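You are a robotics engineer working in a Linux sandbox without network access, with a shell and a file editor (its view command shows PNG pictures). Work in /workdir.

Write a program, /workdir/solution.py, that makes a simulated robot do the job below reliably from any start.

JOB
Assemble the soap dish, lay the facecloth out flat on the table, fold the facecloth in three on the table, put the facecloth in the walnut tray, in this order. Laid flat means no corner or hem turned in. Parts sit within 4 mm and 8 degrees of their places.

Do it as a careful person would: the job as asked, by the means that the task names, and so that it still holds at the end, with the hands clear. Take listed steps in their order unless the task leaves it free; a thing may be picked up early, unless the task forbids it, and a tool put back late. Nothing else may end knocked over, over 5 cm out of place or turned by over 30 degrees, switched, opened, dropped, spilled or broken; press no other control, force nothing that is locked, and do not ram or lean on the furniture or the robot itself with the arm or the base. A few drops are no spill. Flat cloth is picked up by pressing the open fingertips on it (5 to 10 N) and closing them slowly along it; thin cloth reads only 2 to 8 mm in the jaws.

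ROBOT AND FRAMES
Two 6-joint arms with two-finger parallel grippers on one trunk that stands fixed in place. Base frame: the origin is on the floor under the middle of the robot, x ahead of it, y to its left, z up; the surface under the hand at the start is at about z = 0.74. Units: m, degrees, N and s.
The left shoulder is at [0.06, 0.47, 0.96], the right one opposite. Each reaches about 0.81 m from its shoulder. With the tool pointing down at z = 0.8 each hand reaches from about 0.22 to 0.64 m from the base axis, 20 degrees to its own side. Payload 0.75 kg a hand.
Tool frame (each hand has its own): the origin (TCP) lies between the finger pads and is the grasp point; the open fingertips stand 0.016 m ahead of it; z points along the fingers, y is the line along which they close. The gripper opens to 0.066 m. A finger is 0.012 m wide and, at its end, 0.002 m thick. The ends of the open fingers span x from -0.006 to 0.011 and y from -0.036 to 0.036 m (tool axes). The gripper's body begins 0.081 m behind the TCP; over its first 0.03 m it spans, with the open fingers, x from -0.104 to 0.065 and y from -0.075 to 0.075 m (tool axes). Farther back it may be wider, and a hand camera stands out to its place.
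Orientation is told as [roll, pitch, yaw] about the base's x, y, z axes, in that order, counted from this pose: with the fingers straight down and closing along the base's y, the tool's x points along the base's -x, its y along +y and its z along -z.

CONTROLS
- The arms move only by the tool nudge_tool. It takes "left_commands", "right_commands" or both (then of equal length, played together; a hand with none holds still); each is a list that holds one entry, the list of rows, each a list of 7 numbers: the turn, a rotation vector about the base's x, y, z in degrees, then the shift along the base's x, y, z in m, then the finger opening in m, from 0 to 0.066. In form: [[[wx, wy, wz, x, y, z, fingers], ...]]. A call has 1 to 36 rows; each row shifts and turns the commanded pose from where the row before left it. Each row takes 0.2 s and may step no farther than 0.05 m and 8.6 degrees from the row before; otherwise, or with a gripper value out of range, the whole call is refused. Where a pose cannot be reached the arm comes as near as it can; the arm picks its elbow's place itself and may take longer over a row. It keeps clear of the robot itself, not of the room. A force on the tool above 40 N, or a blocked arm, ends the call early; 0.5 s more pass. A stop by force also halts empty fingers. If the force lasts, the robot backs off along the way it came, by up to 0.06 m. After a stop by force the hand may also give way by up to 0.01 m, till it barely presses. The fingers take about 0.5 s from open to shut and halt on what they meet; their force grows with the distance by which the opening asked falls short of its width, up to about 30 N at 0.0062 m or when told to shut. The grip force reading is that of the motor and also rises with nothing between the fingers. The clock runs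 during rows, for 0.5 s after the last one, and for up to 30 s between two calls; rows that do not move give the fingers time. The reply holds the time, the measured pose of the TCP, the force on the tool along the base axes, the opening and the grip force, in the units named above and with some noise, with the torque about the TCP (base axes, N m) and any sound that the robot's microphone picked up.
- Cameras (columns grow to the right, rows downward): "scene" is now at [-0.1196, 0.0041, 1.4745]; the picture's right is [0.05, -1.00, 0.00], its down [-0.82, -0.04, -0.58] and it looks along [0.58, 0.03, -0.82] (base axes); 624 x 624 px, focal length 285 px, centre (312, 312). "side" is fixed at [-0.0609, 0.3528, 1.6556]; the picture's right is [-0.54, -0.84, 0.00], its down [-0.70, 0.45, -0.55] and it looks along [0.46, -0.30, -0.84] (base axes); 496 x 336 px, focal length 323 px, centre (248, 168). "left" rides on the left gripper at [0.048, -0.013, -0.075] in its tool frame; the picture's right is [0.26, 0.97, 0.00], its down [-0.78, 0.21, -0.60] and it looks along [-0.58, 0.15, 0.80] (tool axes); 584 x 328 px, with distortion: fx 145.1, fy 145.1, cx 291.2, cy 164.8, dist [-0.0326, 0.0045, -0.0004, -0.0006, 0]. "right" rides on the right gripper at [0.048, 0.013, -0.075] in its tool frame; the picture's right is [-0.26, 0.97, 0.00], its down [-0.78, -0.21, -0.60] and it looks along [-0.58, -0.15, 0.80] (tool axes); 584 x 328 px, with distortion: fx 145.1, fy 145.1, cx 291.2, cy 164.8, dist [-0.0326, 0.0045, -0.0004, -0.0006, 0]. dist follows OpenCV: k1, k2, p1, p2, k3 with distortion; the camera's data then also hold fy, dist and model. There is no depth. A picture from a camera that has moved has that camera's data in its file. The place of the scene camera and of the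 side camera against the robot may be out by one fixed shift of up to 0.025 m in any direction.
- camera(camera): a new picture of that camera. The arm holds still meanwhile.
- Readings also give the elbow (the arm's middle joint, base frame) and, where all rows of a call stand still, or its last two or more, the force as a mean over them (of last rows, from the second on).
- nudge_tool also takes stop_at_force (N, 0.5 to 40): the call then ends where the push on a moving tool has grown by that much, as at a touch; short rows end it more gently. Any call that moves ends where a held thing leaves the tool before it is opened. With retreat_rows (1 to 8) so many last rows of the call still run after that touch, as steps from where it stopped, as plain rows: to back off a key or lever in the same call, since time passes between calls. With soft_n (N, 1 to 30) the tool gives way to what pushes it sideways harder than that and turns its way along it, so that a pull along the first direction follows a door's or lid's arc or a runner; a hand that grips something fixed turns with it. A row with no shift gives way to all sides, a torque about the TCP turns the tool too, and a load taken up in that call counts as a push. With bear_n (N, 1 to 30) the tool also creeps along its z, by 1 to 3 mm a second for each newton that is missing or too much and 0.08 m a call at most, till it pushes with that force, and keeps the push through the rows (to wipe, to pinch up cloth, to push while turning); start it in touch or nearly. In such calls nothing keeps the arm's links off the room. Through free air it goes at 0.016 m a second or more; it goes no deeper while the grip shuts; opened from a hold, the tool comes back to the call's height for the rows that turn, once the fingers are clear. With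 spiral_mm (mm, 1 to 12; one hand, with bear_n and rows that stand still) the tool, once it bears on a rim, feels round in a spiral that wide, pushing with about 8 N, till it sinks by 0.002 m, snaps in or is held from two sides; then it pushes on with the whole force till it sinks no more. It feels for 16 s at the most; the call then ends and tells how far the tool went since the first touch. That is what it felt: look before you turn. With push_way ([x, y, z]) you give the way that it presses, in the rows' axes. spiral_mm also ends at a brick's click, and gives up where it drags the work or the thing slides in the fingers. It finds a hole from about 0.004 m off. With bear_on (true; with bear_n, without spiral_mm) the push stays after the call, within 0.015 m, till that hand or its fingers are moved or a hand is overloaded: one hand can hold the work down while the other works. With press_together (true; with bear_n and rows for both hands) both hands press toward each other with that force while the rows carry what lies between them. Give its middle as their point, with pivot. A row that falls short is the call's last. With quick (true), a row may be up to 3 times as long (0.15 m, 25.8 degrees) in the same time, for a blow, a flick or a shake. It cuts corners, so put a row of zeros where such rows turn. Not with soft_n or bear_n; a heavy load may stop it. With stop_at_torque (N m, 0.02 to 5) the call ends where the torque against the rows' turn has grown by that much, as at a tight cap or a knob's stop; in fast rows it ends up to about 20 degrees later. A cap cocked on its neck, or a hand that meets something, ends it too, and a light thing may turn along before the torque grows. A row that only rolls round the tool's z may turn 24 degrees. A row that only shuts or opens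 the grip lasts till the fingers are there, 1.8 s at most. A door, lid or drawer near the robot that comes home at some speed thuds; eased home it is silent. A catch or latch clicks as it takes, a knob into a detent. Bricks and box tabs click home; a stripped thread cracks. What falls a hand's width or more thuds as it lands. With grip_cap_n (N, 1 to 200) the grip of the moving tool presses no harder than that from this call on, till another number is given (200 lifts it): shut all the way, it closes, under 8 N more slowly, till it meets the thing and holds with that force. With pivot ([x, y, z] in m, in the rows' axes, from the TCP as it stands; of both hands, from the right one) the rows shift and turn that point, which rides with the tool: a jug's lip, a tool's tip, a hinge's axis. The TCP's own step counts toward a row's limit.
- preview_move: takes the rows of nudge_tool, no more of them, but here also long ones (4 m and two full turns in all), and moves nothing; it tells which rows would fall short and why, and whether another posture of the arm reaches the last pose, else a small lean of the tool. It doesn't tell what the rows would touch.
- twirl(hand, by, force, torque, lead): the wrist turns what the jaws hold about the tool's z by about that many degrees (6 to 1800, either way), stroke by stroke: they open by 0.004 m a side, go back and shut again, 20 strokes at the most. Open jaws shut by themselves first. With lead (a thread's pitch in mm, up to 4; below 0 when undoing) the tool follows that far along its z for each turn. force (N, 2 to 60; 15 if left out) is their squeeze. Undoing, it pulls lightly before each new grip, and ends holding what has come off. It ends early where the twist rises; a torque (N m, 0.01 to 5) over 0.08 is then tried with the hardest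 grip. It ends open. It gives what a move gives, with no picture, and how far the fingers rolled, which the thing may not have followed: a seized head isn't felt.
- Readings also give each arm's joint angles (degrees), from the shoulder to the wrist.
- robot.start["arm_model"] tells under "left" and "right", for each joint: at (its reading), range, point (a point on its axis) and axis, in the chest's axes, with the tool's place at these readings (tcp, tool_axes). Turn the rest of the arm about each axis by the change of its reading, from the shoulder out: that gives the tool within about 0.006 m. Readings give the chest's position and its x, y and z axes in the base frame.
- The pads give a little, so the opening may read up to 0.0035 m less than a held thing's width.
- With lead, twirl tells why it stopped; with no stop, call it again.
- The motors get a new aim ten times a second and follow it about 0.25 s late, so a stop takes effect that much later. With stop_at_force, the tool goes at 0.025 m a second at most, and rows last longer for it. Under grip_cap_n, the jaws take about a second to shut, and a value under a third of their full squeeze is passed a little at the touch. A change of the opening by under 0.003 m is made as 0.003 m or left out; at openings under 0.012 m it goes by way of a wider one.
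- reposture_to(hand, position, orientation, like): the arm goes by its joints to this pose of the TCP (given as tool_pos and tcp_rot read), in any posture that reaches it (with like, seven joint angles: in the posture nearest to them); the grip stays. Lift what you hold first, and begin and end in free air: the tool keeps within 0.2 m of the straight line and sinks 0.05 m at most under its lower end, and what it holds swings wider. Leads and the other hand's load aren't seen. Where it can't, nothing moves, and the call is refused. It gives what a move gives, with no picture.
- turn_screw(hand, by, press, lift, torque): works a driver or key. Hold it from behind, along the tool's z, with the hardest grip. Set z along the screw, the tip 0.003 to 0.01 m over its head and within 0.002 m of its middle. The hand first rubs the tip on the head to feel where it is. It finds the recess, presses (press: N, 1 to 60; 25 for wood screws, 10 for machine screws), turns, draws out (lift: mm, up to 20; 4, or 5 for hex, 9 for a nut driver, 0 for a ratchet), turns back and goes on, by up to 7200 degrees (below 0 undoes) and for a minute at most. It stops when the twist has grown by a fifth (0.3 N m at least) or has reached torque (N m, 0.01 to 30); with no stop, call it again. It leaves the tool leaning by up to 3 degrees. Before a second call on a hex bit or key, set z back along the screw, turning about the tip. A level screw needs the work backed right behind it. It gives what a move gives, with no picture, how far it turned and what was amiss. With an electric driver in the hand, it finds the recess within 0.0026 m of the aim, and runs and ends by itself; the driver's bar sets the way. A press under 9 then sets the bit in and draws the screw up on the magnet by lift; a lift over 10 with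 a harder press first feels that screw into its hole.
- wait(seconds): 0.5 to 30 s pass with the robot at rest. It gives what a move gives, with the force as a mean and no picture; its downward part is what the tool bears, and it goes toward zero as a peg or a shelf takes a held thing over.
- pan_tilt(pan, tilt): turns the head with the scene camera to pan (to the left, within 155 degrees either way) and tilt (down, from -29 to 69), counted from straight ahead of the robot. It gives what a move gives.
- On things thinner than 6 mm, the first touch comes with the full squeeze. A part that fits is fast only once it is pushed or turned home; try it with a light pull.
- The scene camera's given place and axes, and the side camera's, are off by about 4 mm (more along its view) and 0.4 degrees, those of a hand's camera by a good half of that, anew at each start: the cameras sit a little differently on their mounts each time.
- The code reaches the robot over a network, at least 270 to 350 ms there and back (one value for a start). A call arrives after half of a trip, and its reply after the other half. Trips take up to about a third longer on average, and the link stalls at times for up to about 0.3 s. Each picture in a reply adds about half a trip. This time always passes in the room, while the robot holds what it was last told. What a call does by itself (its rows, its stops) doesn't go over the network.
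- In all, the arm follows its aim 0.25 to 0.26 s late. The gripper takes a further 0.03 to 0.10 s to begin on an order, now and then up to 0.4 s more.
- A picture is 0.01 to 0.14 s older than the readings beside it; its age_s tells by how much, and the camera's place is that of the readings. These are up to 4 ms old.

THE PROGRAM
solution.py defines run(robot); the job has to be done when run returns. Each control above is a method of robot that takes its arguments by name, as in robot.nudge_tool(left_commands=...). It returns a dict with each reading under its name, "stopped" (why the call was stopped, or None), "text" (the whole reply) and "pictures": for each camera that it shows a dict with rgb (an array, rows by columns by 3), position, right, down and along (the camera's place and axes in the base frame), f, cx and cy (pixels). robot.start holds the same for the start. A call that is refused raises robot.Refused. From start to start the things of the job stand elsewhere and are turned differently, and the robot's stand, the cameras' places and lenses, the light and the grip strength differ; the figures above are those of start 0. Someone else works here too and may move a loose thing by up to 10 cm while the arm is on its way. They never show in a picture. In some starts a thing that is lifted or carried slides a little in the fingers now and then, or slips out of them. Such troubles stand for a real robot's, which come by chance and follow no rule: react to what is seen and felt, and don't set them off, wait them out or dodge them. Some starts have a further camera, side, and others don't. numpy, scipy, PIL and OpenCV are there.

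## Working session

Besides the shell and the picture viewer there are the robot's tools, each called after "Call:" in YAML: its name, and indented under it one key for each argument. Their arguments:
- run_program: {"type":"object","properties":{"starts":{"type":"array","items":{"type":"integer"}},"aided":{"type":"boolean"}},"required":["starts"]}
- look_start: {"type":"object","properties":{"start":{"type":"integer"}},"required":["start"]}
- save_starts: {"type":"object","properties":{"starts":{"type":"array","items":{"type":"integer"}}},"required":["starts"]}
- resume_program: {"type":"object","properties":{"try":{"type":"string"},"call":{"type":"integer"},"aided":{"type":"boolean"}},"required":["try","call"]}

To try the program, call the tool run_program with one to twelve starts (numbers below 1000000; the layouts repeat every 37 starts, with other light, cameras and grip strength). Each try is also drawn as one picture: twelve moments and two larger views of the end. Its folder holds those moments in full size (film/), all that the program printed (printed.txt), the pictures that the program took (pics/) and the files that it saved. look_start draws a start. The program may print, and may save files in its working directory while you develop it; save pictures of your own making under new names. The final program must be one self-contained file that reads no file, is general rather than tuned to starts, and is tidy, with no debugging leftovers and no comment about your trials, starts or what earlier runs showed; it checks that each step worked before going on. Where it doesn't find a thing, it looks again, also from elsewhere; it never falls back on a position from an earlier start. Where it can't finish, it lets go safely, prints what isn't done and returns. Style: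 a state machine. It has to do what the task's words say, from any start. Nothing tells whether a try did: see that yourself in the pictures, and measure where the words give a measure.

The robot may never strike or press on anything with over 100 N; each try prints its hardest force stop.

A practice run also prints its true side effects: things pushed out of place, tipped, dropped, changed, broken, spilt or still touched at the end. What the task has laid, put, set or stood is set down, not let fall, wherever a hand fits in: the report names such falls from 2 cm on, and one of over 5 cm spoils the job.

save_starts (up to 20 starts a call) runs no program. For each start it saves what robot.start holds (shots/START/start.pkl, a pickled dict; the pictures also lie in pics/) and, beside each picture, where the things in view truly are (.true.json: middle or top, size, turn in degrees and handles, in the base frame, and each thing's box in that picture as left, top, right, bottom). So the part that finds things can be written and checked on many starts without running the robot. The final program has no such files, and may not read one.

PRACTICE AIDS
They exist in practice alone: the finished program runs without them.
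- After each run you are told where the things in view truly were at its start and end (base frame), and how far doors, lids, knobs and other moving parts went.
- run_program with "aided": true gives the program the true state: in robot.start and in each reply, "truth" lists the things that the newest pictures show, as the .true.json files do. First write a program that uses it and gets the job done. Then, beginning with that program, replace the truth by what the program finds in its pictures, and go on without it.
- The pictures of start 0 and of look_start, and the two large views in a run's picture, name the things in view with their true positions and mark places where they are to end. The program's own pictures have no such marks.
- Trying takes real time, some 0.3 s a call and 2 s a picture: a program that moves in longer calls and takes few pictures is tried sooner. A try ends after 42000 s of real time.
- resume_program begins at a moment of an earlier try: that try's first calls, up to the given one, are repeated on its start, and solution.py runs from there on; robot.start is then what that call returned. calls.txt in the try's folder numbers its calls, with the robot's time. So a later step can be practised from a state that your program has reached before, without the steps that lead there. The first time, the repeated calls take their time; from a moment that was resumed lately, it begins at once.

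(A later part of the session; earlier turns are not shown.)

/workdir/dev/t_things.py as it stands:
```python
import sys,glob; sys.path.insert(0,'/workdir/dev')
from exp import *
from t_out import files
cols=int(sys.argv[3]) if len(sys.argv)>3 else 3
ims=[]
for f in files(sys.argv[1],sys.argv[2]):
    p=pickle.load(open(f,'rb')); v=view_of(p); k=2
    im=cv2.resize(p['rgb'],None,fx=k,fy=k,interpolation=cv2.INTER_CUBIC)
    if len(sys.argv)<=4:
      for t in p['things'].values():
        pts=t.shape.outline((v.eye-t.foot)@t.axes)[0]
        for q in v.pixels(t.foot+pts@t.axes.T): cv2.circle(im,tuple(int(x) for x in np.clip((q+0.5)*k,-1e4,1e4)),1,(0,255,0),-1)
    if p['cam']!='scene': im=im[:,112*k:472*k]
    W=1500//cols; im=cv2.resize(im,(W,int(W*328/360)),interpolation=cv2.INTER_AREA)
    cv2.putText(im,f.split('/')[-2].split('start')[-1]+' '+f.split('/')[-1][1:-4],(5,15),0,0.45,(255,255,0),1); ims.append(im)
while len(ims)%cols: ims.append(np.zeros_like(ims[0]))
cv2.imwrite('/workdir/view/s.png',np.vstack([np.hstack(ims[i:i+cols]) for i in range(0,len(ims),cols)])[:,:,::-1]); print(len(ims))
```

Call:
run_program:
  starts: [18,27,2,36,34,8]
  aided: true

```text
start 18: the program ran to its end; ended at 279 s after 193 calls; force stops 0; side effects: none; picture: runs/029_start18/film.png
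truly, at the start (base frame, m): china soap dish middle [0.264, 0.059, 0.755], turned 7.0 degrees; bamboo soap rack middle [0.252, 0.158, 0.756], turned 7.0 degrees; pink rose soap middle [0.241, 0.246, 0.758], turned 7.0 degrees; facecloth middle [0.494, 0.168, 0.757], its own corners [[0.607, 0.157, 0.744], [0.498, 0.213, 0.743], [0.438, 0.293, 0.772], [0.414, 0.03, 0.743]], 38% lying open; table top [0.538, -0.279, 0.74], turned 90.0 degrees; walnut tray top [0.396, -0.516, 0.746], turned 92.0 degrees; grey soap tray middle [0.253, 0.147, 0.746], turned -83.0 degrees
truly, at the end (base frame, m): china soap dish middle [0.264, 0.057, 0.755], turned 8.0 degrees; bamboo soap rack middle [0.264, 0.058, 0.762], turned 8.0 degrees; pink rose soap middle [0.261, 0.115, 0.767], turned 8.0 degrees; facecloth middle [0.494, 0.168, 0.757], its own corners [[0.607, 0.157, 0.744], [0.498, 0.213, 0.743], [0.438, 0.293, 0.772], [0.414, 0.03, 0.743]], 38% lying open; table top [0.538, -0.279, 0.74], turned 90.0 degrees; walnut tray top [0.396, -0.516, 0.746], turned 92.0 degrees; grey soap tray middle [0.253, 0.146, 0.746], turned -83.0 degrees; walnut tray middle [0.396, -0.516, 0.753], turned -88.0 degrees























































































































































































































































































































































































































































































































































































































































































































































































































































































































































































































































































































































































































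



















































































































































































































































































































































































































































































































































































































































































True ['soap'] 101.8 rack true [-1.  0.  7.] -1.0 0 seen [-0.6  0.5  6.5] | soap true [-23. 188.   3.] -1.0 0 seen [-23.8 189.8  -0. ]
True ['soap'] 166.2 rack true [-1.  0.  7.] -1.0 0 seen [-0.7 -0.2  5.7] | soap true [-2.  1. 30.] 0.0 0 seen [-2.4  1.2 26.2]
True ['soap'] 186.9 rack true [ 0. -1.  7.] -1.0 0 seen [-0.5 -0.3  5.8] | soap true [ 1. -5. 30.] 0.0 0 seen [ 0.8 -4.6 25.8]
True ['rack', 'soap'] 220.8 rack true [ 0. -1.  7.] -1.0 0 seen [-1.6  8.3  6. ] | soap true [ 0. -2. 30.] 0.0 0 seen [-1.2  7.6 25.9]
True ['rack', 'soap'] 261.1 rack true [  2. -14.  15.] 0.0 16 seen [  2.3 -15.7  13.2] | soap true [-3. 58. 12.] 1.0 25 seen [-2.4 54.8  8. ]

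start 27: the program ran to its end; ended at 213 s after 147 calls; force stops 0; side effects: none; picture: runs/029_start27/film.png
truly, at the start (base frame, m): china soap dish middle [0.257, 0.184, 0.755], turned 4.0 degrees; bamboo soap rack middle [0.25, 0.284, 0.756], turned 4.0 degrees; pink rose soap middle [0.243, 0.371, 0.758], turned 4.0 degrees; facecloth middle [0.517, 0.257, 0.76], its own corners [[0.614, 0.28, 0.756], [0.512, 0.312, 0.743], [0.532, 0.344, 0.766], [0.456, 0.144, 0.743]], 28% lying open; table top [0.538, -0.178, 0.74], turned 90.0 degrees; walnut tray top [0.4, -0.416, 0.746], turned 66.0 degrees; grey soap tray middle [0.251, 0.272, 0.746], turned -86.0 degrees; walnut tray middle [0.4, -0.416, 0.753], turned -114.0 degrees
truly, at the end (base frame, m): china soap dish middle [0.257, 0.183, 0.755], turned 5.0 degrees; bamboo soap rack middle [0.256, 0.184, 0.762], turned 5.0 degrees; pink rose soap middle [0.257, 0.183, 0.785], turned 5.0 degrees; facecloth middle [0.517, 0.257, 0.76], its own corners [[0.614, 0.28, 0.756], [0.512, 0.312, 0.743], [0.532, 0.344, 0.766], [0.456, 0.144, 0.743]], 28% lying open; table top [0.538, -0.178, 0.74], turned 90.0 degrees; walnut tray top [0.4, -0.416, 0.746], turned 66.0 degrees; grey soap tray middle [0.251, 0.272, 0.746], turned -86.0 degrees; walnut tray middle [0.4, -0.416, 0.753], turned -114.0 degrees



















































































































































































































































































































































































































































































































































































































































































































































































































































































































































































































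






















































































































































































































































































































































































































































































































































































































































































































































































































































































































































































































































































































































































True ['soap'] 97.3 rack true [-1.  1.  7.] 0.0 0 seen [-0.7  0.9  5.5] | soap true [-14. 188.   3.] -1.0 0 seen [-16.6 188.5  -0. ]
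True ['soap'] 164.6 rack true [-1.  1.  7.] 0.0 0 seen [-0.7  0.6  5.2] | soap true [ 0. -4. 30.] 0.0 0 seen [ 0.3 -3.9 25.7]
True [] 212.7 rack true [-1.  1.  7.] 0.0 0 seen [-0.8  0.3  5.4] | soap true [ 0.  0. 30.] 0.0 0 seen [ 0.1  0.4 25.8]

start 2: the program ran to its end; ended at 232 s after 156 calls; force stops 0; side effects: none; picture: runs/029_start2/film.png
truly, at the start (base frame, m): china soap dish middle [0.286, 0.238, 0.755], turned 2.0 degrees; bamboo soap rack middle [0.3, 0.353, 0.756], turned -173.0 degrees; pink rose soap middle [0.28, 0.426, 0.758], turned 2.0 degrees; facecloth middle [0.541, 0.34, 0.758], its own corners [[0.65, 0.362, 0.763], [0.539, 0.389, 0.743], [0.528, 0.413, 0.768], [0.479, 0.19, 0.743]], 36% lying open; table top [0.588, -0.129, 0.74], turned 90.0 degrees; walnut tray top [0.387, -0.327, 0.746], turned 83.0 degrees; grey soap tray middle [0.283, 0.326, 0.746], turned -88.0 degrees; walnut tray middle [0.387, -0.327, 0.753], turned -97.0 degrees
truly, at the end (base frame, m): china soap dish middle [0.286, 0.234, 0.755], turned 2.0 degrees; bamboo soap rack middle [0.285, 0.235, 0.762], turned -178.0 degrees; pink rose soap middle [0.285, 0.234, 0.785], turned 2.0 degrees; facecloth middle [0.541, 0.34, 0.758], its own corners [[0.65, 0.362, 0.763], [0.539, 0.389, 0.743], [0.528, 0.413, 0.768], [0.479, 0.19, 0.743]], 36% lying open; table top [0.588, -0.129, 0.74], turned 90.0 degrees; walnut tray top [0.387, -0.327, 0.746], turned 83.0 degrees; grey soap tray middle [0.283, 0.326, 0.746], turned -88.0 degrees























































































































































































































































































































































































































































































































































































































































































































































































































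




































































































































































































































































































































































































































































































































































































































































































































































































































































































































































































































































































































































































































































































































































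True ['rack', 'soap'] 134.6 rack true [-3.  1.  7.] 0.0 0 seen [-3.   0.7  5.6] | soap true [ -6. 190.   3.] 0.0 0 seen [ -6.2 189.7  -0. ]
True ['soap'] 193.6 rack true [-1.  1.  7.] 0.0 0 seen [-1.4  0.9  6. ] | soap true [ -6. 192.   3.] 0.0 0 seen [ -6.3 191.8  -0. ]
True [] 231.1 rack true [-1.  1.  7.] 0.0 0 seen [-1.6  0.5  5.7] | soap true [-1.  0. 30.] 0.0 0 seen [-1.2 -0.3 25.7]

start 36: the program ran to its end; ended at 148 s after 91 calls; force stops 0; side effects: none; picture: runs/029_start36/film.png
truly, at the start (base frame, m): china soap dish middle [0.316, 0.133, 0.755], turned 2.0 degrees; bamboo soap rack middle [0.312, 0.233, 0.756], turned 2.0 degrees; pink rose soap middle [0.329, 0.307, 0.758], turned 173.0 degrees; facecloth middle [0.533, 0.188, 0.757], its own corners [[0.643, 0.183, 0.763], [0.55, 0.234, 0.743], [0.548, 0.276, 0.758], [0.451, 0.067, 0.743]], 35% lying open; table top [0.588, -0.228, 0.74], turned 90.0 degrees; walnut tray top [0.4, -0.416, 0.746], turned 99.0 degrees; grey soap tray middle [0.313, 0.221, 0.746], turned -88.0 degrees; walnut tray middle [0.4, -0.416, 0.753], turned -81.0 degrees
truly, at the end (base frame, m): china soap dish middle [0.316, 0.13, 0.755], turned 2.0 degrees; bamboo soap rack middle [0.315, 0.131, 0.762], turned 2.0 degrees; pink rose soap middle [0.315, 0.129, 0.785], turned -177.0 degrees; facecloth middle [0.533, 0.188, 0.757], its own corners [[0.643, 0.183, 0.763], [0.55, 0.234, 0.743], [0.548, 0.276, 0.758], [0.451, 0.067, 0.743]], 35% lying open; table top [0.588, -0.228, 0.74], turned 90.0 degrees; walnut tray top [0.4, -0.416, 0.746], turned 99.0 degrees; grey soap tray middle [0.313, 0.221, 0.746], turned -88.0 degrees; walnut tray middle [0.4, -0.416, 0.753], turned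 -81.0 degrees











































































































































































































































































































































































































































































































































































































































































































































































































































































































































































































































































































































































































































































































































































































































































































































































































































































































































































































































































































































































































































































































































































































































































































































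True ['soap'] 95.6 rack true [-1.  0.  7.] 0.0 0 seen [-1.   0.8  6.9] | soap true [ 13. 177.   3.] -9.0 0 seen [ 11.7 178.6  -0. ]
True [] 147.6 rack true [-1.  1.  7.] 0.0 0 seen [-1.1  0.8  5.9] | soap true [-1. -1. 30.] 1.0 0 seen [ 0. -0. 26.]

start 34: the program ran to its end; ended at 181 s after 109 calls; force stops 0; side effects: none; picture: runs/029_start34/film.png
truly, at the start (base frame, m): china soap dish middle [0.28, 0.247, 0.755], turned -5.0 degrees; bamboo soap rack middle [0.289, 0.346, 0.756], turned -5.0 degrees; pink rose soap middle [0.265, 0.428, 0.758], turned 177.0 degrees; facecloth middle [0.567, 0.328, 0.757], its own corners [[0.676, 0.285, 0.743], [0.582, 0.365, 0.742], [0.598, 0.399, 0.76], [0.506, 0.216, 0.743]], 35% lying open; table top [0.588, -0.129, 0.74], turned 90.0 degrees; walnut tray top [0.394, -0.366, 0.746], turned 98.0 degrees; grey soap tray middle [0.288, 0.334, 0.746], turned -95.0 degrees; walnut tray middle [0.394, -0.366, 0.753], turned -82.0 degrees
truly, at the end (base frame, m): china soap dish middle [0.28, 0.243, 0.755], turned -4.0 degrees; bamboo soap rack middle [0.281, 0.242, 0.762], turned -4.0 degrees; pink rose soap middle [0.281, 0.242, 0.785], turned 175.0 degrees; facecloth middle [0.567, 0.328, 0.757], its own corners [[0.676, 0.285, 0.743], [0.582, 0.365, 0.742], [0.598, 0.399, 0.76], [0.506, 0.216, 0.743]], 35% lying open; table top [0.588, -0.129, 0.74], turned 90.0 degrees; walnut tray top [0.394, -0.366, 0.746], turned 98.0 degrees; grey soap tray middle [0.287, 0.334, 0.746], turned -95.0 degrees











































































































































































































































































































































































































































































































































































































































































































































































































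



























































































































































































































































































































































































































































































































































































































































































































































































































































































































































































































































































































































































































































































































































































































































































































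True ['soap'] 140.5 rack true [ 1. -1.  7.] 0.0 0 seen [ 1.6 -0.7  5.4] | soap true [-16. 184.   3.] 2.0 0 seen [-16.6 185.5   0.1]
True [] 180.1 rack true [ 1. -1.  7.] 0.0 0 seen [ 1.4 -0.7  5.6] | soap true [ 1. -1. 30.] -1.0 0 seen [ 1.2 -0.8 25.6]

start 8: the program ran to its end; ended at 346 s after 243 calls; force stops 0; side effects: none; picture: runs/029_start8/film.png
truly, at the start (base frame, m): china soap dish middle [0.255, 0.154, 0.755], turned -5.0 degrees; bamboo soap rack middle [0.263, 0.254, 0.756], turned -5.0 degrees; pink rose soap middle [0.27, 0.342, 0.758], turned -5.0 degrees; facecloth middle [0.506, 0.29, 0.757], its own corners [[0.621, 0.295, 0.744], [0.508, 0.332, 0.743], [0.512, 0.355, 0.762], [0.431, 0.147, 0.743]], 35% lying open; table top [0.538, -0.178, 0.74], turned 90.0 degrees; walnut tray top [0.395, -0.378, 0.746], turned 88.0 degrees; grey soap tray middle [0.262, 0.242, 0.746], turned -95.0 degrees; walnut tray middle [0.395, -0.378, 0.753], turned -92.0 degrees
truly, at the end (base frame, m): china soap dish middle [0.256, 0.142, 0.755], turned -4.0 degrees; bamboo soap rack middle [0.253, 0.143, 0.762], turned -4.0 degrees; pink rose soap middle [0.254, 0.141, 0.785], turned -5.0 degrees; facecloth middle [0.506, 0.29, 0.757], its own corners [[0.621, 0.295, 0.744], [0.508, 0.332, 0.743], [0.512, 0.355, 0.762], [0.431, 0.147, 0.743]], 35% lying open; table top [0.538, -0.178, 0.74], turned 90.0 degrees; walnut tray top [0.395, -0.378, 0.746], turned 88.0 degrees; grey soap tray middle [0.262, 0.242, 0.746], turned -95.0 degrees; walnut tray middle [0.395, -0.378, 0.753], turned -92.0 degrees









































































































































































































































































































































































































































































































































































































































































































































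


































































































































































































































































































































































































































































































































































































































































































































































































































































































































































































































































































































































True ['rack', 'soap'] 98.3 rack true [2. 0. 7.] 0.0 0 seen [-6.4  0.9  5.7] | soap true [ 15. 191.   3.] -1.0 0 seen [  8.8 192.9  -0. ]
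True ['rack', 'soap'] 139.8 rack true [ 6. -1. 13.] 0.0 12 seen [ 5.5  1.3 10.7] | soap true [ 14. 196.   3.] -1.0 0 seen [ 15.1 197.4  -0.3]
True ['soap'] 223.0 rack true [-3.  1.  7.] 0.0 0 seen [-2.1  0.6  5.2] | soap true [ 14. 199.   3.] -1.0 0 seen [ 16.8 201.   -0. ]
True ['soap'] 264.6 rack true [-3.  1.  7.] 0.0 0 seen [-2.1  0.5  5.2] | soap true [-4.  1. 30.] 0.0 0 seen [-3.2  1.3 25.8]
True ['soap'] 312.9 rack true [-3.  1.  7.] 0.0 0 seen [-2.1  0.5  5.5] | soap true [-4.  1. 30.] 0.0 0 seen [-3.3  1.5 26. ]
```

```bash
cd /workdir; grep -v '^$' runs/029_start18/printed.txt | cut -c1-150 | sed -n '12,75p'
```

```text
      off [-0.9  3.   0.5] held [ 9.2  0.7 31.3] tilt 10.6 q 0.76
      off [0.7 1.1 1.9] held [ 9.   0.6 31.5] tilt 10.2 q 0.74
      off [-0.7  0.7  0.7] held [ 9.1  0.6 31.2] tilt 0.4 q 0.91
      rack [266.5  61.  752.5] yaw 7.3 tilt 0.0 quality 0.99
      dish [267.2  60.5 746. ] yaw 7.4 tilt 0.0 quality 0.92
True ['soap'] 101.8 rack true [-1.  0.  7.] -1.0 0 seen [-0.6  0.5  6.5] | soap true [-23. 188.   3.] -1.0 0 seen [-23.8 189.8  -0. ]
      soap [242.8 248.4 746.1] yaw 6.9 tilt 0.0 quality 0.96
      soap [243.2 248.4 745.9] yaw 6.9 tilt 0.0 quality 0.92
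      off [ 1.2 -1.1 -0.7]
      off [ 2.5 -5.1  0.6] held [ 5.8  0.7 24.9] tilt 0.4 q 0.99
      off [-1.5  3.2 -1.8] held [ 5.8  0.9 24.9] tilt 0.5 q 0.96
      off [ 0.8 -2.8 -1.3] held [ 5.8  0.7 25.1] tilt 0.4 q 1.00
      dish again [ 0.2 -0.2  0. ] 0.35 of 0.37
      off [-2.5  3.4 -3.1] held [ 5.9  1.1 25.2] tilt 0.2 q 1.00
      off [ 1.  -3.6  4.2] held [ 5.9  0.7 25.1] tilt 0.3 q 1.00
      off [-1.6  4.4 -5.4] held [ 5.8  0.9 25. ] tilt 1.0 q 1.00
      off [ 2.2 -3.3  3.4] held [ 5.9  0.7 25.3] tilt 0.7 q 0.96
      dish again [ 0.  -0.1  0. ] 0.35 of 0.37
      off [ 0.9 -1.2  3.5] held [ 5.9  0.8 25.2] tilt 0.9 q 0.99
      off [ 1.8 -4.2  4.8] held [ 5.5  0.9 25.1] tilt 0.6 q 0.97
      off [-3.6  3.5 -5.8] held [ 5.7  1.  25.5] tilt 1.1 q 1.00
      off [-0.  -2.5  2. ] held [ 5.7  0.7 24.9] tilt 0.6 q 0.99
      dish again [-0.  -0.1  0. ] 0.37 of 0.37
      off [ 2.  -2.2  5.1] held [ 5.9  0.9 25.3] tilt 0.7 q 0.95
      off [-1.5  0.5  0.8] held [ 6.2  0.8 25.4] tilt 0.5 q 1.00
      soap [264.9  61.6 772.2] yaw 7.7 tilt 0.0 quality 1.00
      rack [266.6  60.3 751.7] yaw 7.0 tilt 0.0 quality 0.95
      dish [267.3  60.5 746. ] yaw 7.5 tilt 0.0 quality 0.97
True ['soap'] 166.2 rack true [-1.  0.  7.] -1.0 0 seen [-0.7 -0.2  5.7] | soap true [-2.  1. 30.] 0.0 0 seen [-2.4  1.2 26.2]
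      soap [265.   61.8 772.1] yaw 7.8 tilt 0.0 quality 1.00
      soap [265.2  61.1 773.2] yaw 7.8 tilt 2.2 quality 0.90
      off [-0.3 -1.7 -1.8]
      lost: None 0.0
      soap [267.8  56.  771.9] yaw 7.8 tilt 0.0 quality 0.94
      rack [266.5  60.2 751.9] yaw 7.2 tilt 0.0 quality 0.98
      dish [267.1  60.5 746.1] yaw 7.4 tilt 0.0 quality 0.91
True ['soap'] 186.9 rack true [ 0. -1.  7.] -1.0 0 seen [-0.5 -0.3  5.8] | soap true [ 1. -5. 30.] 0.0 0 seen [ 0.8 -4.6 25.8]
      soap [267.9  56.  772. ] yaw 7.9 tilt 0.0 quality 0.99
      soap [268.3  56.  772.1] yaw 7.8 tilt 0.0 quality 0.94
      off [ 1.9 -4.   3.9]
      off [ 0.  -2.8 -4.1] held [ 6.4  1.1 28.8] tilt 0.3 q 0.96
      off [-1.  -0.3 -2.3] held [ 6.7  1.  28.7] tilt 0.1 q 0.90
      off [-0.8  0.7 -1.1] held [ 6.6  0.8 28.8] tilt 0.3 q 1.00
      dish again [ 0.  -0.2  0. ] 0.35 of 0.40
      off [-0.1 -0.6 -2.1] held [ 6.5  1.  28.6] tilt 0.2 q 1.00
      off [ 0.8 -1.3 -0. ] held [ 6.4  0.8 28.8] tilt 0.3 q 1.00
      soap [267.3  59.2 771.9] yaw 7.4 tilt 0.0 quality 0.99
      rack [266.9  59.8 752. ] yaw 6.9 tilt 0.0 quality 0.99
      dish [268.5  51.6 746. ] yaw 7.1 tilt 0.0 quality 0.96
True ['rack', 'soap'] 220.8 rack true [ 0. -1.  7.] -1.0 0 seen [-1.6  8.3  6. ] | soap true [ 0. -2. 30.] 0.0 0 seen [-1.2  7.6 25.9]
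      soap [267.8  59.3 772. ] yaw 7.5 tilt 0.0 quality 0.99
      rack [267.2  60.  752. ] yaw 7.1 tilt 0.0 quality 0.99
      rack [266.9  60.2 751.8] yaw 7.4 tilt 0.0 quality 0.97
      off [ 0.6 -0.5 -2.1]
      off [ 4.8 -8.2 13. ] held [ 5.2  0.3 28.1] tilt 0.7 q 0.38
      off [1.6 2.8 2.5] held [ 3.2  0.3 23.1] tilt 8.2 q 0.46
      off [ 2.1 -0.9  1.4] held [ 3.2  0.6 23.4] tilt 9.5 q 0.46
      dish again [ 0.1 -1.4  0. ] 0.31 of 0.34
      off [ 3.  -2.   9.2] held [ 3.2  0.6 22.8] tilt 9.4 q 0.45
      off [  6.4 -10.3  20.1] held [ 3.6  0.2 23.1] tilt 8.0 q 0.40
      off [ 3.  -5.4 19.7] held [ 2.6  0.5 18.5] tilt 12.4 q 0.50
      soap [264.9 114.5 754.1] yaw 7.5 tilt 21.3 quality 0.63
      rack [269.6  43.9 759.2] yaw 7.3 tilt 14.6 quality 0.82
      dish [267.3  59.7 746.1] yaw 7.1 tilt 0.0 quality 0.94
```

```bash
cd /workdir; python3 dev/t_things.py 029_start18,029_start8 '*left_dish' 4 raw; grep -v '^$' runs/029_start8/printed.txt | grep "dish \[" 
```

```text
12
      dish [260.9 150.3 745.1] yaw -4.8 tilt 0.1 quality 1.00
      dish [267.8 146.3 746. ] yaw -4.3 tilt 0.0 quality 0.98
      dish [261.6 141.8 746.3] yaw -4.4 tilt 0.0 quality 0.97
      dish [259.9 138.2 746. ] yaw -4.7 tilt 0.0 quality 1.00
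      dish [259.8 138.1 746.1] yaw -4.8 tilt 0.0 quality 1.00
      dish [259.6 138.  746. ] yaw -4.7 tilt 0.0 quality 1.00
```

View /workdir/view/s.png

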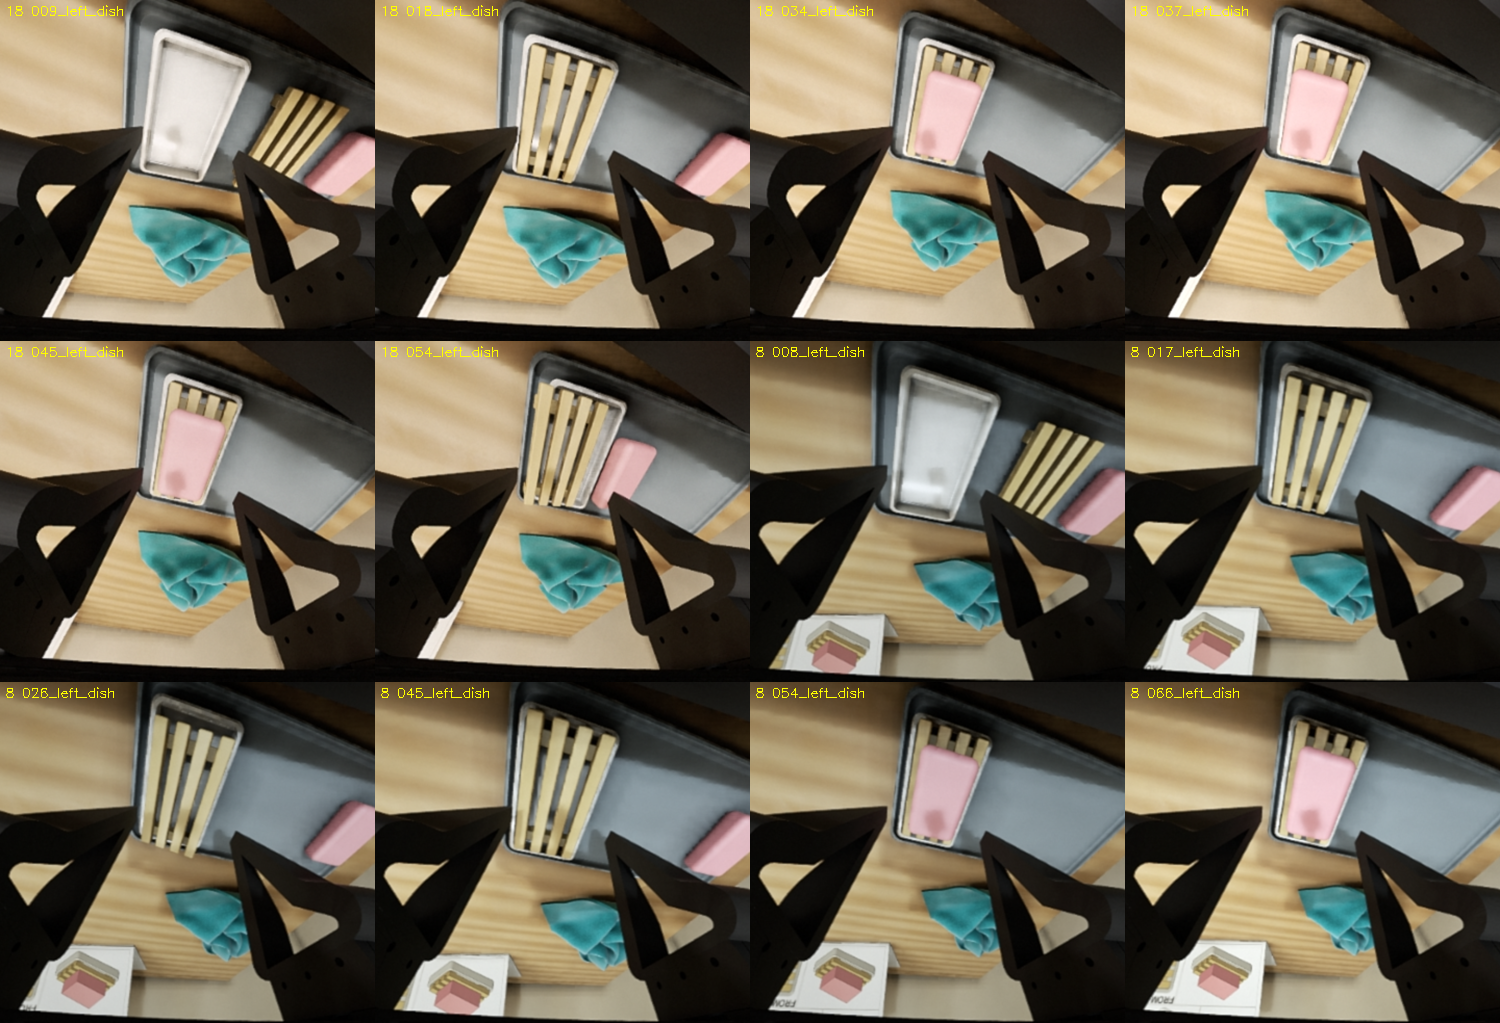

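```bash
cd /workdir; wc -l dev/*.py; cat dev/a_motion.py
```

```text
   227 dev/a_motion.py
   383 dev/b_vision.py
   117 dev/c_eyes.py
   100 dev/d_cloth.py
    25 dev/dbg.py
    86 dev/e_base.py
    58 dev/exp.py
   134 dev/f_handle.py
   117 dev/g_spread.py
   187 dev/h_dish.py
    86 dev/lib0.py
    20 dev/sheet.py
    28 dev/t_cal.py
    26 dev/t_col.py
    15 dev/t_find.py
    22 dev/t_finger.py
    45 dev/t_finger2.py
    48 dev/t_fit.py
    16 dev/t_heap.py
    22 dev/t_leaf.py
    33 dev/t_out.py
    21 dev/t_place.py
    28 dev/t_plan.py
    16 dev/t_rack.py
    13 dev/t_search.py
    43 dev/t_shape.py
    33 dev/t_soap.py
    17 dev/t_things.py
    10 dev/t_x.py
    21 dev/util.py
    18 dev/x_dish.py
    14 dev/x_tour.py
  2029 total
import copy
import functools

import cv2
import numpy as np
from scipy import ndimage, spatial
from scipy.spatial.transform import Rotation

HANDS = ("left", "right")
UP = np.array([0.0, 0.0, 1.0])

# ---------------------------------------------------------------- the arms

SHOULDER = {"left": np.array([0.06, 0.47, 0.96]), "right": np.array([0.06, -0.47, 0.96])}
UPPER_ARM, UPPER_ARM_BEND, FOREARM, TOOL_LENGTH = 0.30585, 11.227, 0.3, 0.1997
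FINGERTIP = 0.016
OPEN = 0.066
JOINT_GIVE = np.array([0.40, 0.45, 0.38, 2.5, 1.4, 2.5])                # degrees per N m
FRICTION_RISING = np.array([-0.25, -1.45, -1.4, -0.05, -0.25, -0.04])   # N m, refined on the way
FRICTION_FALLING = np.array([0.2, 2.6, 1.85, 0.05, 0.25, 0.02])


LOG = []  # DEV


def unit(v):
    v = np.asarray(v, float)
    return v / max(np.linalg.norm(v), 1e-12)


def heading(v):
    return float(np.degrees(np.arctan2(v[1], v[0])))


def way(degrees):
    return np.array([np.cos(np.radians(degrees)), np.sin(np.radians(degrees))])


def wrap(degrees, period=360.0):
    return (degrees + period / 2) % period - period / 2


def at(xy, z):
    return np.array([xy[0], xy[1], z], float)


def turn(vector):
    return Rotation.from_rotvec(vector, degrees=True).as_matrix()


def turn_between(start, end):
    return Rotation.from_matrix(end @ start.T).as_rotvec(degrees=True)


def rot_z(degrees):
    c, s = way(degrees)
    return np.array([[c, -s, 0], [s, c, 0], [0, 0, 1.0]])


def rot_y(degrees):
    c, s = way(degrees)
    return np.array([[c, 0, s], [0, 1.0, 0], [-s, 0, c]])


def pointing(yaw, lean=0.0, toward=0.0):
    """Tool axes with the fingers down, turned by yaw, their tips then leant toward a heading."""
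    c, s = way(toward)
    return turn(lean * np.array([s, -c, 0.0])) @ rot_z(yaw) @ np.diag([-1.0, 1.0, -1.0])


def forward(hand, q):
    """TCP place, tool axes, and each joint's axis and a point on it."""
    waist = rot_z(q[0])
    elbow = SHOULDER[hand] + UPPER_ARM * (waist @ rot_y(q[1] + UPPER_ARM_BEND))[:, 2]
    forearm = waist @ rot_y(q[1] + q[2])
    wrist = elbow + FOREARM * forearm[:, 2]
    rolled = forearm @ rot_z(q[3])
    tool = rolled @ rot_y(q[4]) @ rot_z(q[5])
    axes = np.array([UP, waist[:, 1], waist[:, 1], forearm[:, 2], rolled[:, 1], tool[:, 2]])
    points = np.array([SHOULDER[hand], SHOULDER[hand], elbow, wrist, wrist, wrist])
    return wrist + TOOL_LENGTH * tool[:, 2], tool, axes, points


def inverse(hand, position, tool):
    w = position - TOOL_LENGTH * tool[:, 2] - SHOULDER[hand]
    d = np.linalg.norm(w)
    slope = np.degrees(np.arctan2(np.hypot(w[0], w[1]), w[2]))
    above = np.degrees(np.arccos(np.clip((UPPER_ARM**2 + d * d - FOREARM**2) / (2 * UPPER_ARM * d), -1, 1)))
    below = np.degrees(np.arccos(np.clip((FOREARM**2 + d * d - UPPER_ARM**2) / (2 * FOREARM * d), -1, 1)))
    shoulder = slope - above - UPPER_ARM_BEND
    m = (rot_z(heading(w)) @ rot_y(slope + below)).T @ tool
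    return np.array([heading(w), shoulder, slope + below - shoulder, heading(m[:2, 2]),
                     np.degrees(np.arccos(np.clip(m[2, 2], -1, 1))), heading([-m[2, 0], m[2, 1]])])


def reachable(hand, position, tool):
    q = inverse(hand, position, tool)
    return -60 < q[1] < 60 and 42 < q[2] < 160 and abs(q[3]) < 120 and 15 < q[4] < 116 and abs(q[5]) < 165


def reaching(hand, position, yaw, lean=0):
    """The most upright tool axes with this yaw that the arm can hold at a place."""
    outward = heading(position - SHOULDER[hand])
    for degrees in range(lean, 85):
        tool = pointing(yaw, degrees, outward)
        if reachable(hand, position, tool):
            return tool
    return pointing(yaw, 60, outward)


class Arms:
    """Moves both hands along paths, leading each joint by what its friction holds back."""

    def __init__(self, robot):
        self.robot = robot
        self.reply = robot.start
        self.offsets = {h: np.zeros(6) for h in HANDS}
        self.jaw = {h: 0.0 if self.reply[h + "_gripper_force"] > 8 else min(self.width(h), OPEN) for h in HANDS}
        self.friction = {h: {1: FRICTION_RISING.copy(), -1: FRICTION_FALLING.copy()} for h in HANDS}

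    def joints(self, hand):
        """The joint angles as the motors read them."""
        turned = Rotation.from_euler("xyz", self.reply[hand + "_tcp_rot"], degrees=True).as_matrix()
        return inverse(hand, np.array(self.reply[hand + "_tool_pos"], float), turned @ pointing(0))

    def pose(self, hand):
        return forward(hand, self.joints(hand) + self.offsets[hand])[:2]

    def position(self, hand):
        return self.pose(hand)[0]

    def tool(self, hand):
        return self.pose(hand)[1]

    def width(self, hand):
        return float(self.reply[hand + "_grip_width"])

    def torques(self, hand):
        _, _, axes, points = forward(hand, self.joints(hand))
        arm = np.cross(axes[:3], points[3] - points[:3]) @ np.array(self.reply[hand + "_force"], float)
        return np.r_[arm, axes[3:] @ np.array(self.reply[hand + "_wrist_torque"], float)]

    def send(self, rows, **options):
        count = max(len(r) for r in rows.values())
        rows = {h: [[float(x) for x in row] for row in r] + [[0.0] * 6 + [float(r[-1][6])]] * (count - len(r))
                for h, r in rows.items()}
        for first in range(0, count, 36):
            part = {h: r[first:first + 36] for h, r in rows.items()}
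            self.reply = self.robot.nudge_tool(**{h + "_commands": [r] for h, r in part.items()}, **options)
            self.jaw.update({h: r[-1][6] for h, r in part.items()})
            if self.reply["stopped"] or "out of reach" in self.reply["text"]:
                return False
        return True

    def wait(self, seconds):
        self.reply = self.robot.wait(seconds=seconds)

    def follow(self, paths, step=0.025, twist=6.0, jaw=None, settle=False, free=True, ease=1, **options):
        """paths: for each hand the same number of (position, tool axes), passed together."""
        poses = {h: [self.pose(h)] for h in paths}
        for goals in zip(*paths.values()):
            legs = {h: (poses[h][-1], p - poses[h][-1][0], turn_between(poses[h][-1][1], tool))
                    for h, (p, tool) in zip(paths, goals)}
            count = int(np.ceil(max(max(np.linalg.norm(shift) / step, np.linalg.norm(spin) / twist, 1e-6)
                                    for _, shift, spin in legs.values())))
            for h, ((p, tool), shift, spin) in legs.items():
                poses[h] += [(p + shift * k / count, turn(spin * k / count) @ tool) for k in range(1, count + 1)]
        rows, runs = {}, {}
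        for h in paths:
            steps, runs[h] = self.lead(h, poses[h])
            rows[h] = steps
        rows = self.within_limits(rows, ease)
        rows = {h: [list(s) + [self.jaw[h] if jaw is None else jaw] for s in r] for h, r in rows.items()}
        before = {h: (self.joints(h), self.torques(h)) for h in paths}  # DEV
        done = self.send(rows, **options)
        if settle:
            self.wait(0.5)
        for h in paths:  # DEV
            LOG.append(dict(hand=h, q0=before[h][0], t0=before[h][1], q1=self.joints(h), t1=self.torques(h), goal=inverse(h, *poses[h][-1]) - self.offsets[h], run=runs[h], settle=settle, rise=self.friction[h][1].copy(), fall=self.friction[h][-1].copy(), width=self.width(h)))  # DEV
        if done and free:
            for h in paths:
                torques = self.torques(h)
                for j in np.flatnonzero(np.abs(runs[h]) > (0.8 if settle else 3.0)):
                    known = self.friction[h][int(np.sign(runs[h][j]))]
                    known[j] += (0.8 if settle else 0.3) * np.clip(torques[j] - known[j], -0.6, 0.6)
        return done

    def lead(self, hand, poses):
        """Steps of the commanded pose that make the real one pass these poses; each joint's last run."""
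        lag = -JOINT_GIVE * self.torques(hand)
        rising, falling = (-JOINT_GIVE * self.friction[hand][s] for s in (1, -1))
        q = inverse(hand, *poses[0]) - self.offsets[hand]
        position, tool = forward(hand, q + lag)[:2]
        steps, run = [], np.zeros(6)
        for pose in poses[1:]:
            change = wrap(inverse(hand, *pose) - self.offsets[hand] - q)
            q = q + change
            run = np.where(run * change > 0, run + change, change)
            lag = np.clip(lag, falling, rising)
            lag = lag + (np.where(change > 0, rising, falling) - lag) * np.minimum(np.abs(change) / 0.25, 1.0)
            new_position, new_tool = forward(hand, q + lag)[:2]
            steps.append(np.r_[turn_between(tool, new_tool), new_position - position])
            position, tool = new_position, new_tool
        return steps, run

    @staticmethod
    def within_limits(rows, ease):
        cut = {h: [] for h in rows}
        for steps in zip(*rows.values()):
            count = int(max(max(np.linalg.norm(s[:3]) / 8.4, np.linalg.norm(s[3:]) / 0.048) for s in steps)) + ease
            for h, s in zip(rows, steps):
                cut[h] += [s / count] * count
        return cut

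    def go(self, goals, within=None, tries=3, **options):
        """Moves each hand to a (position, tool axes); with `within`, corrects till it is that near."""
        done = self.follow({h: [g] for h, g in goals.items()}, **options)
        for _ in range(tries if within and done else 0):
            off = {h: [g] for h, g in goals.items() if np.linalg.norm(self.position(h) - g[0]) > within}
            if not off:
                break
            self.follow(off)
        return done

    def jaws(self, hands, opening, rows=1, **options):
        return self.send({h: [[0.0] * 6 + [w] for w in np.linspace(self.jaw[h], opening, rows + 1)[1:]]
                          for h in hands}, **options)
```

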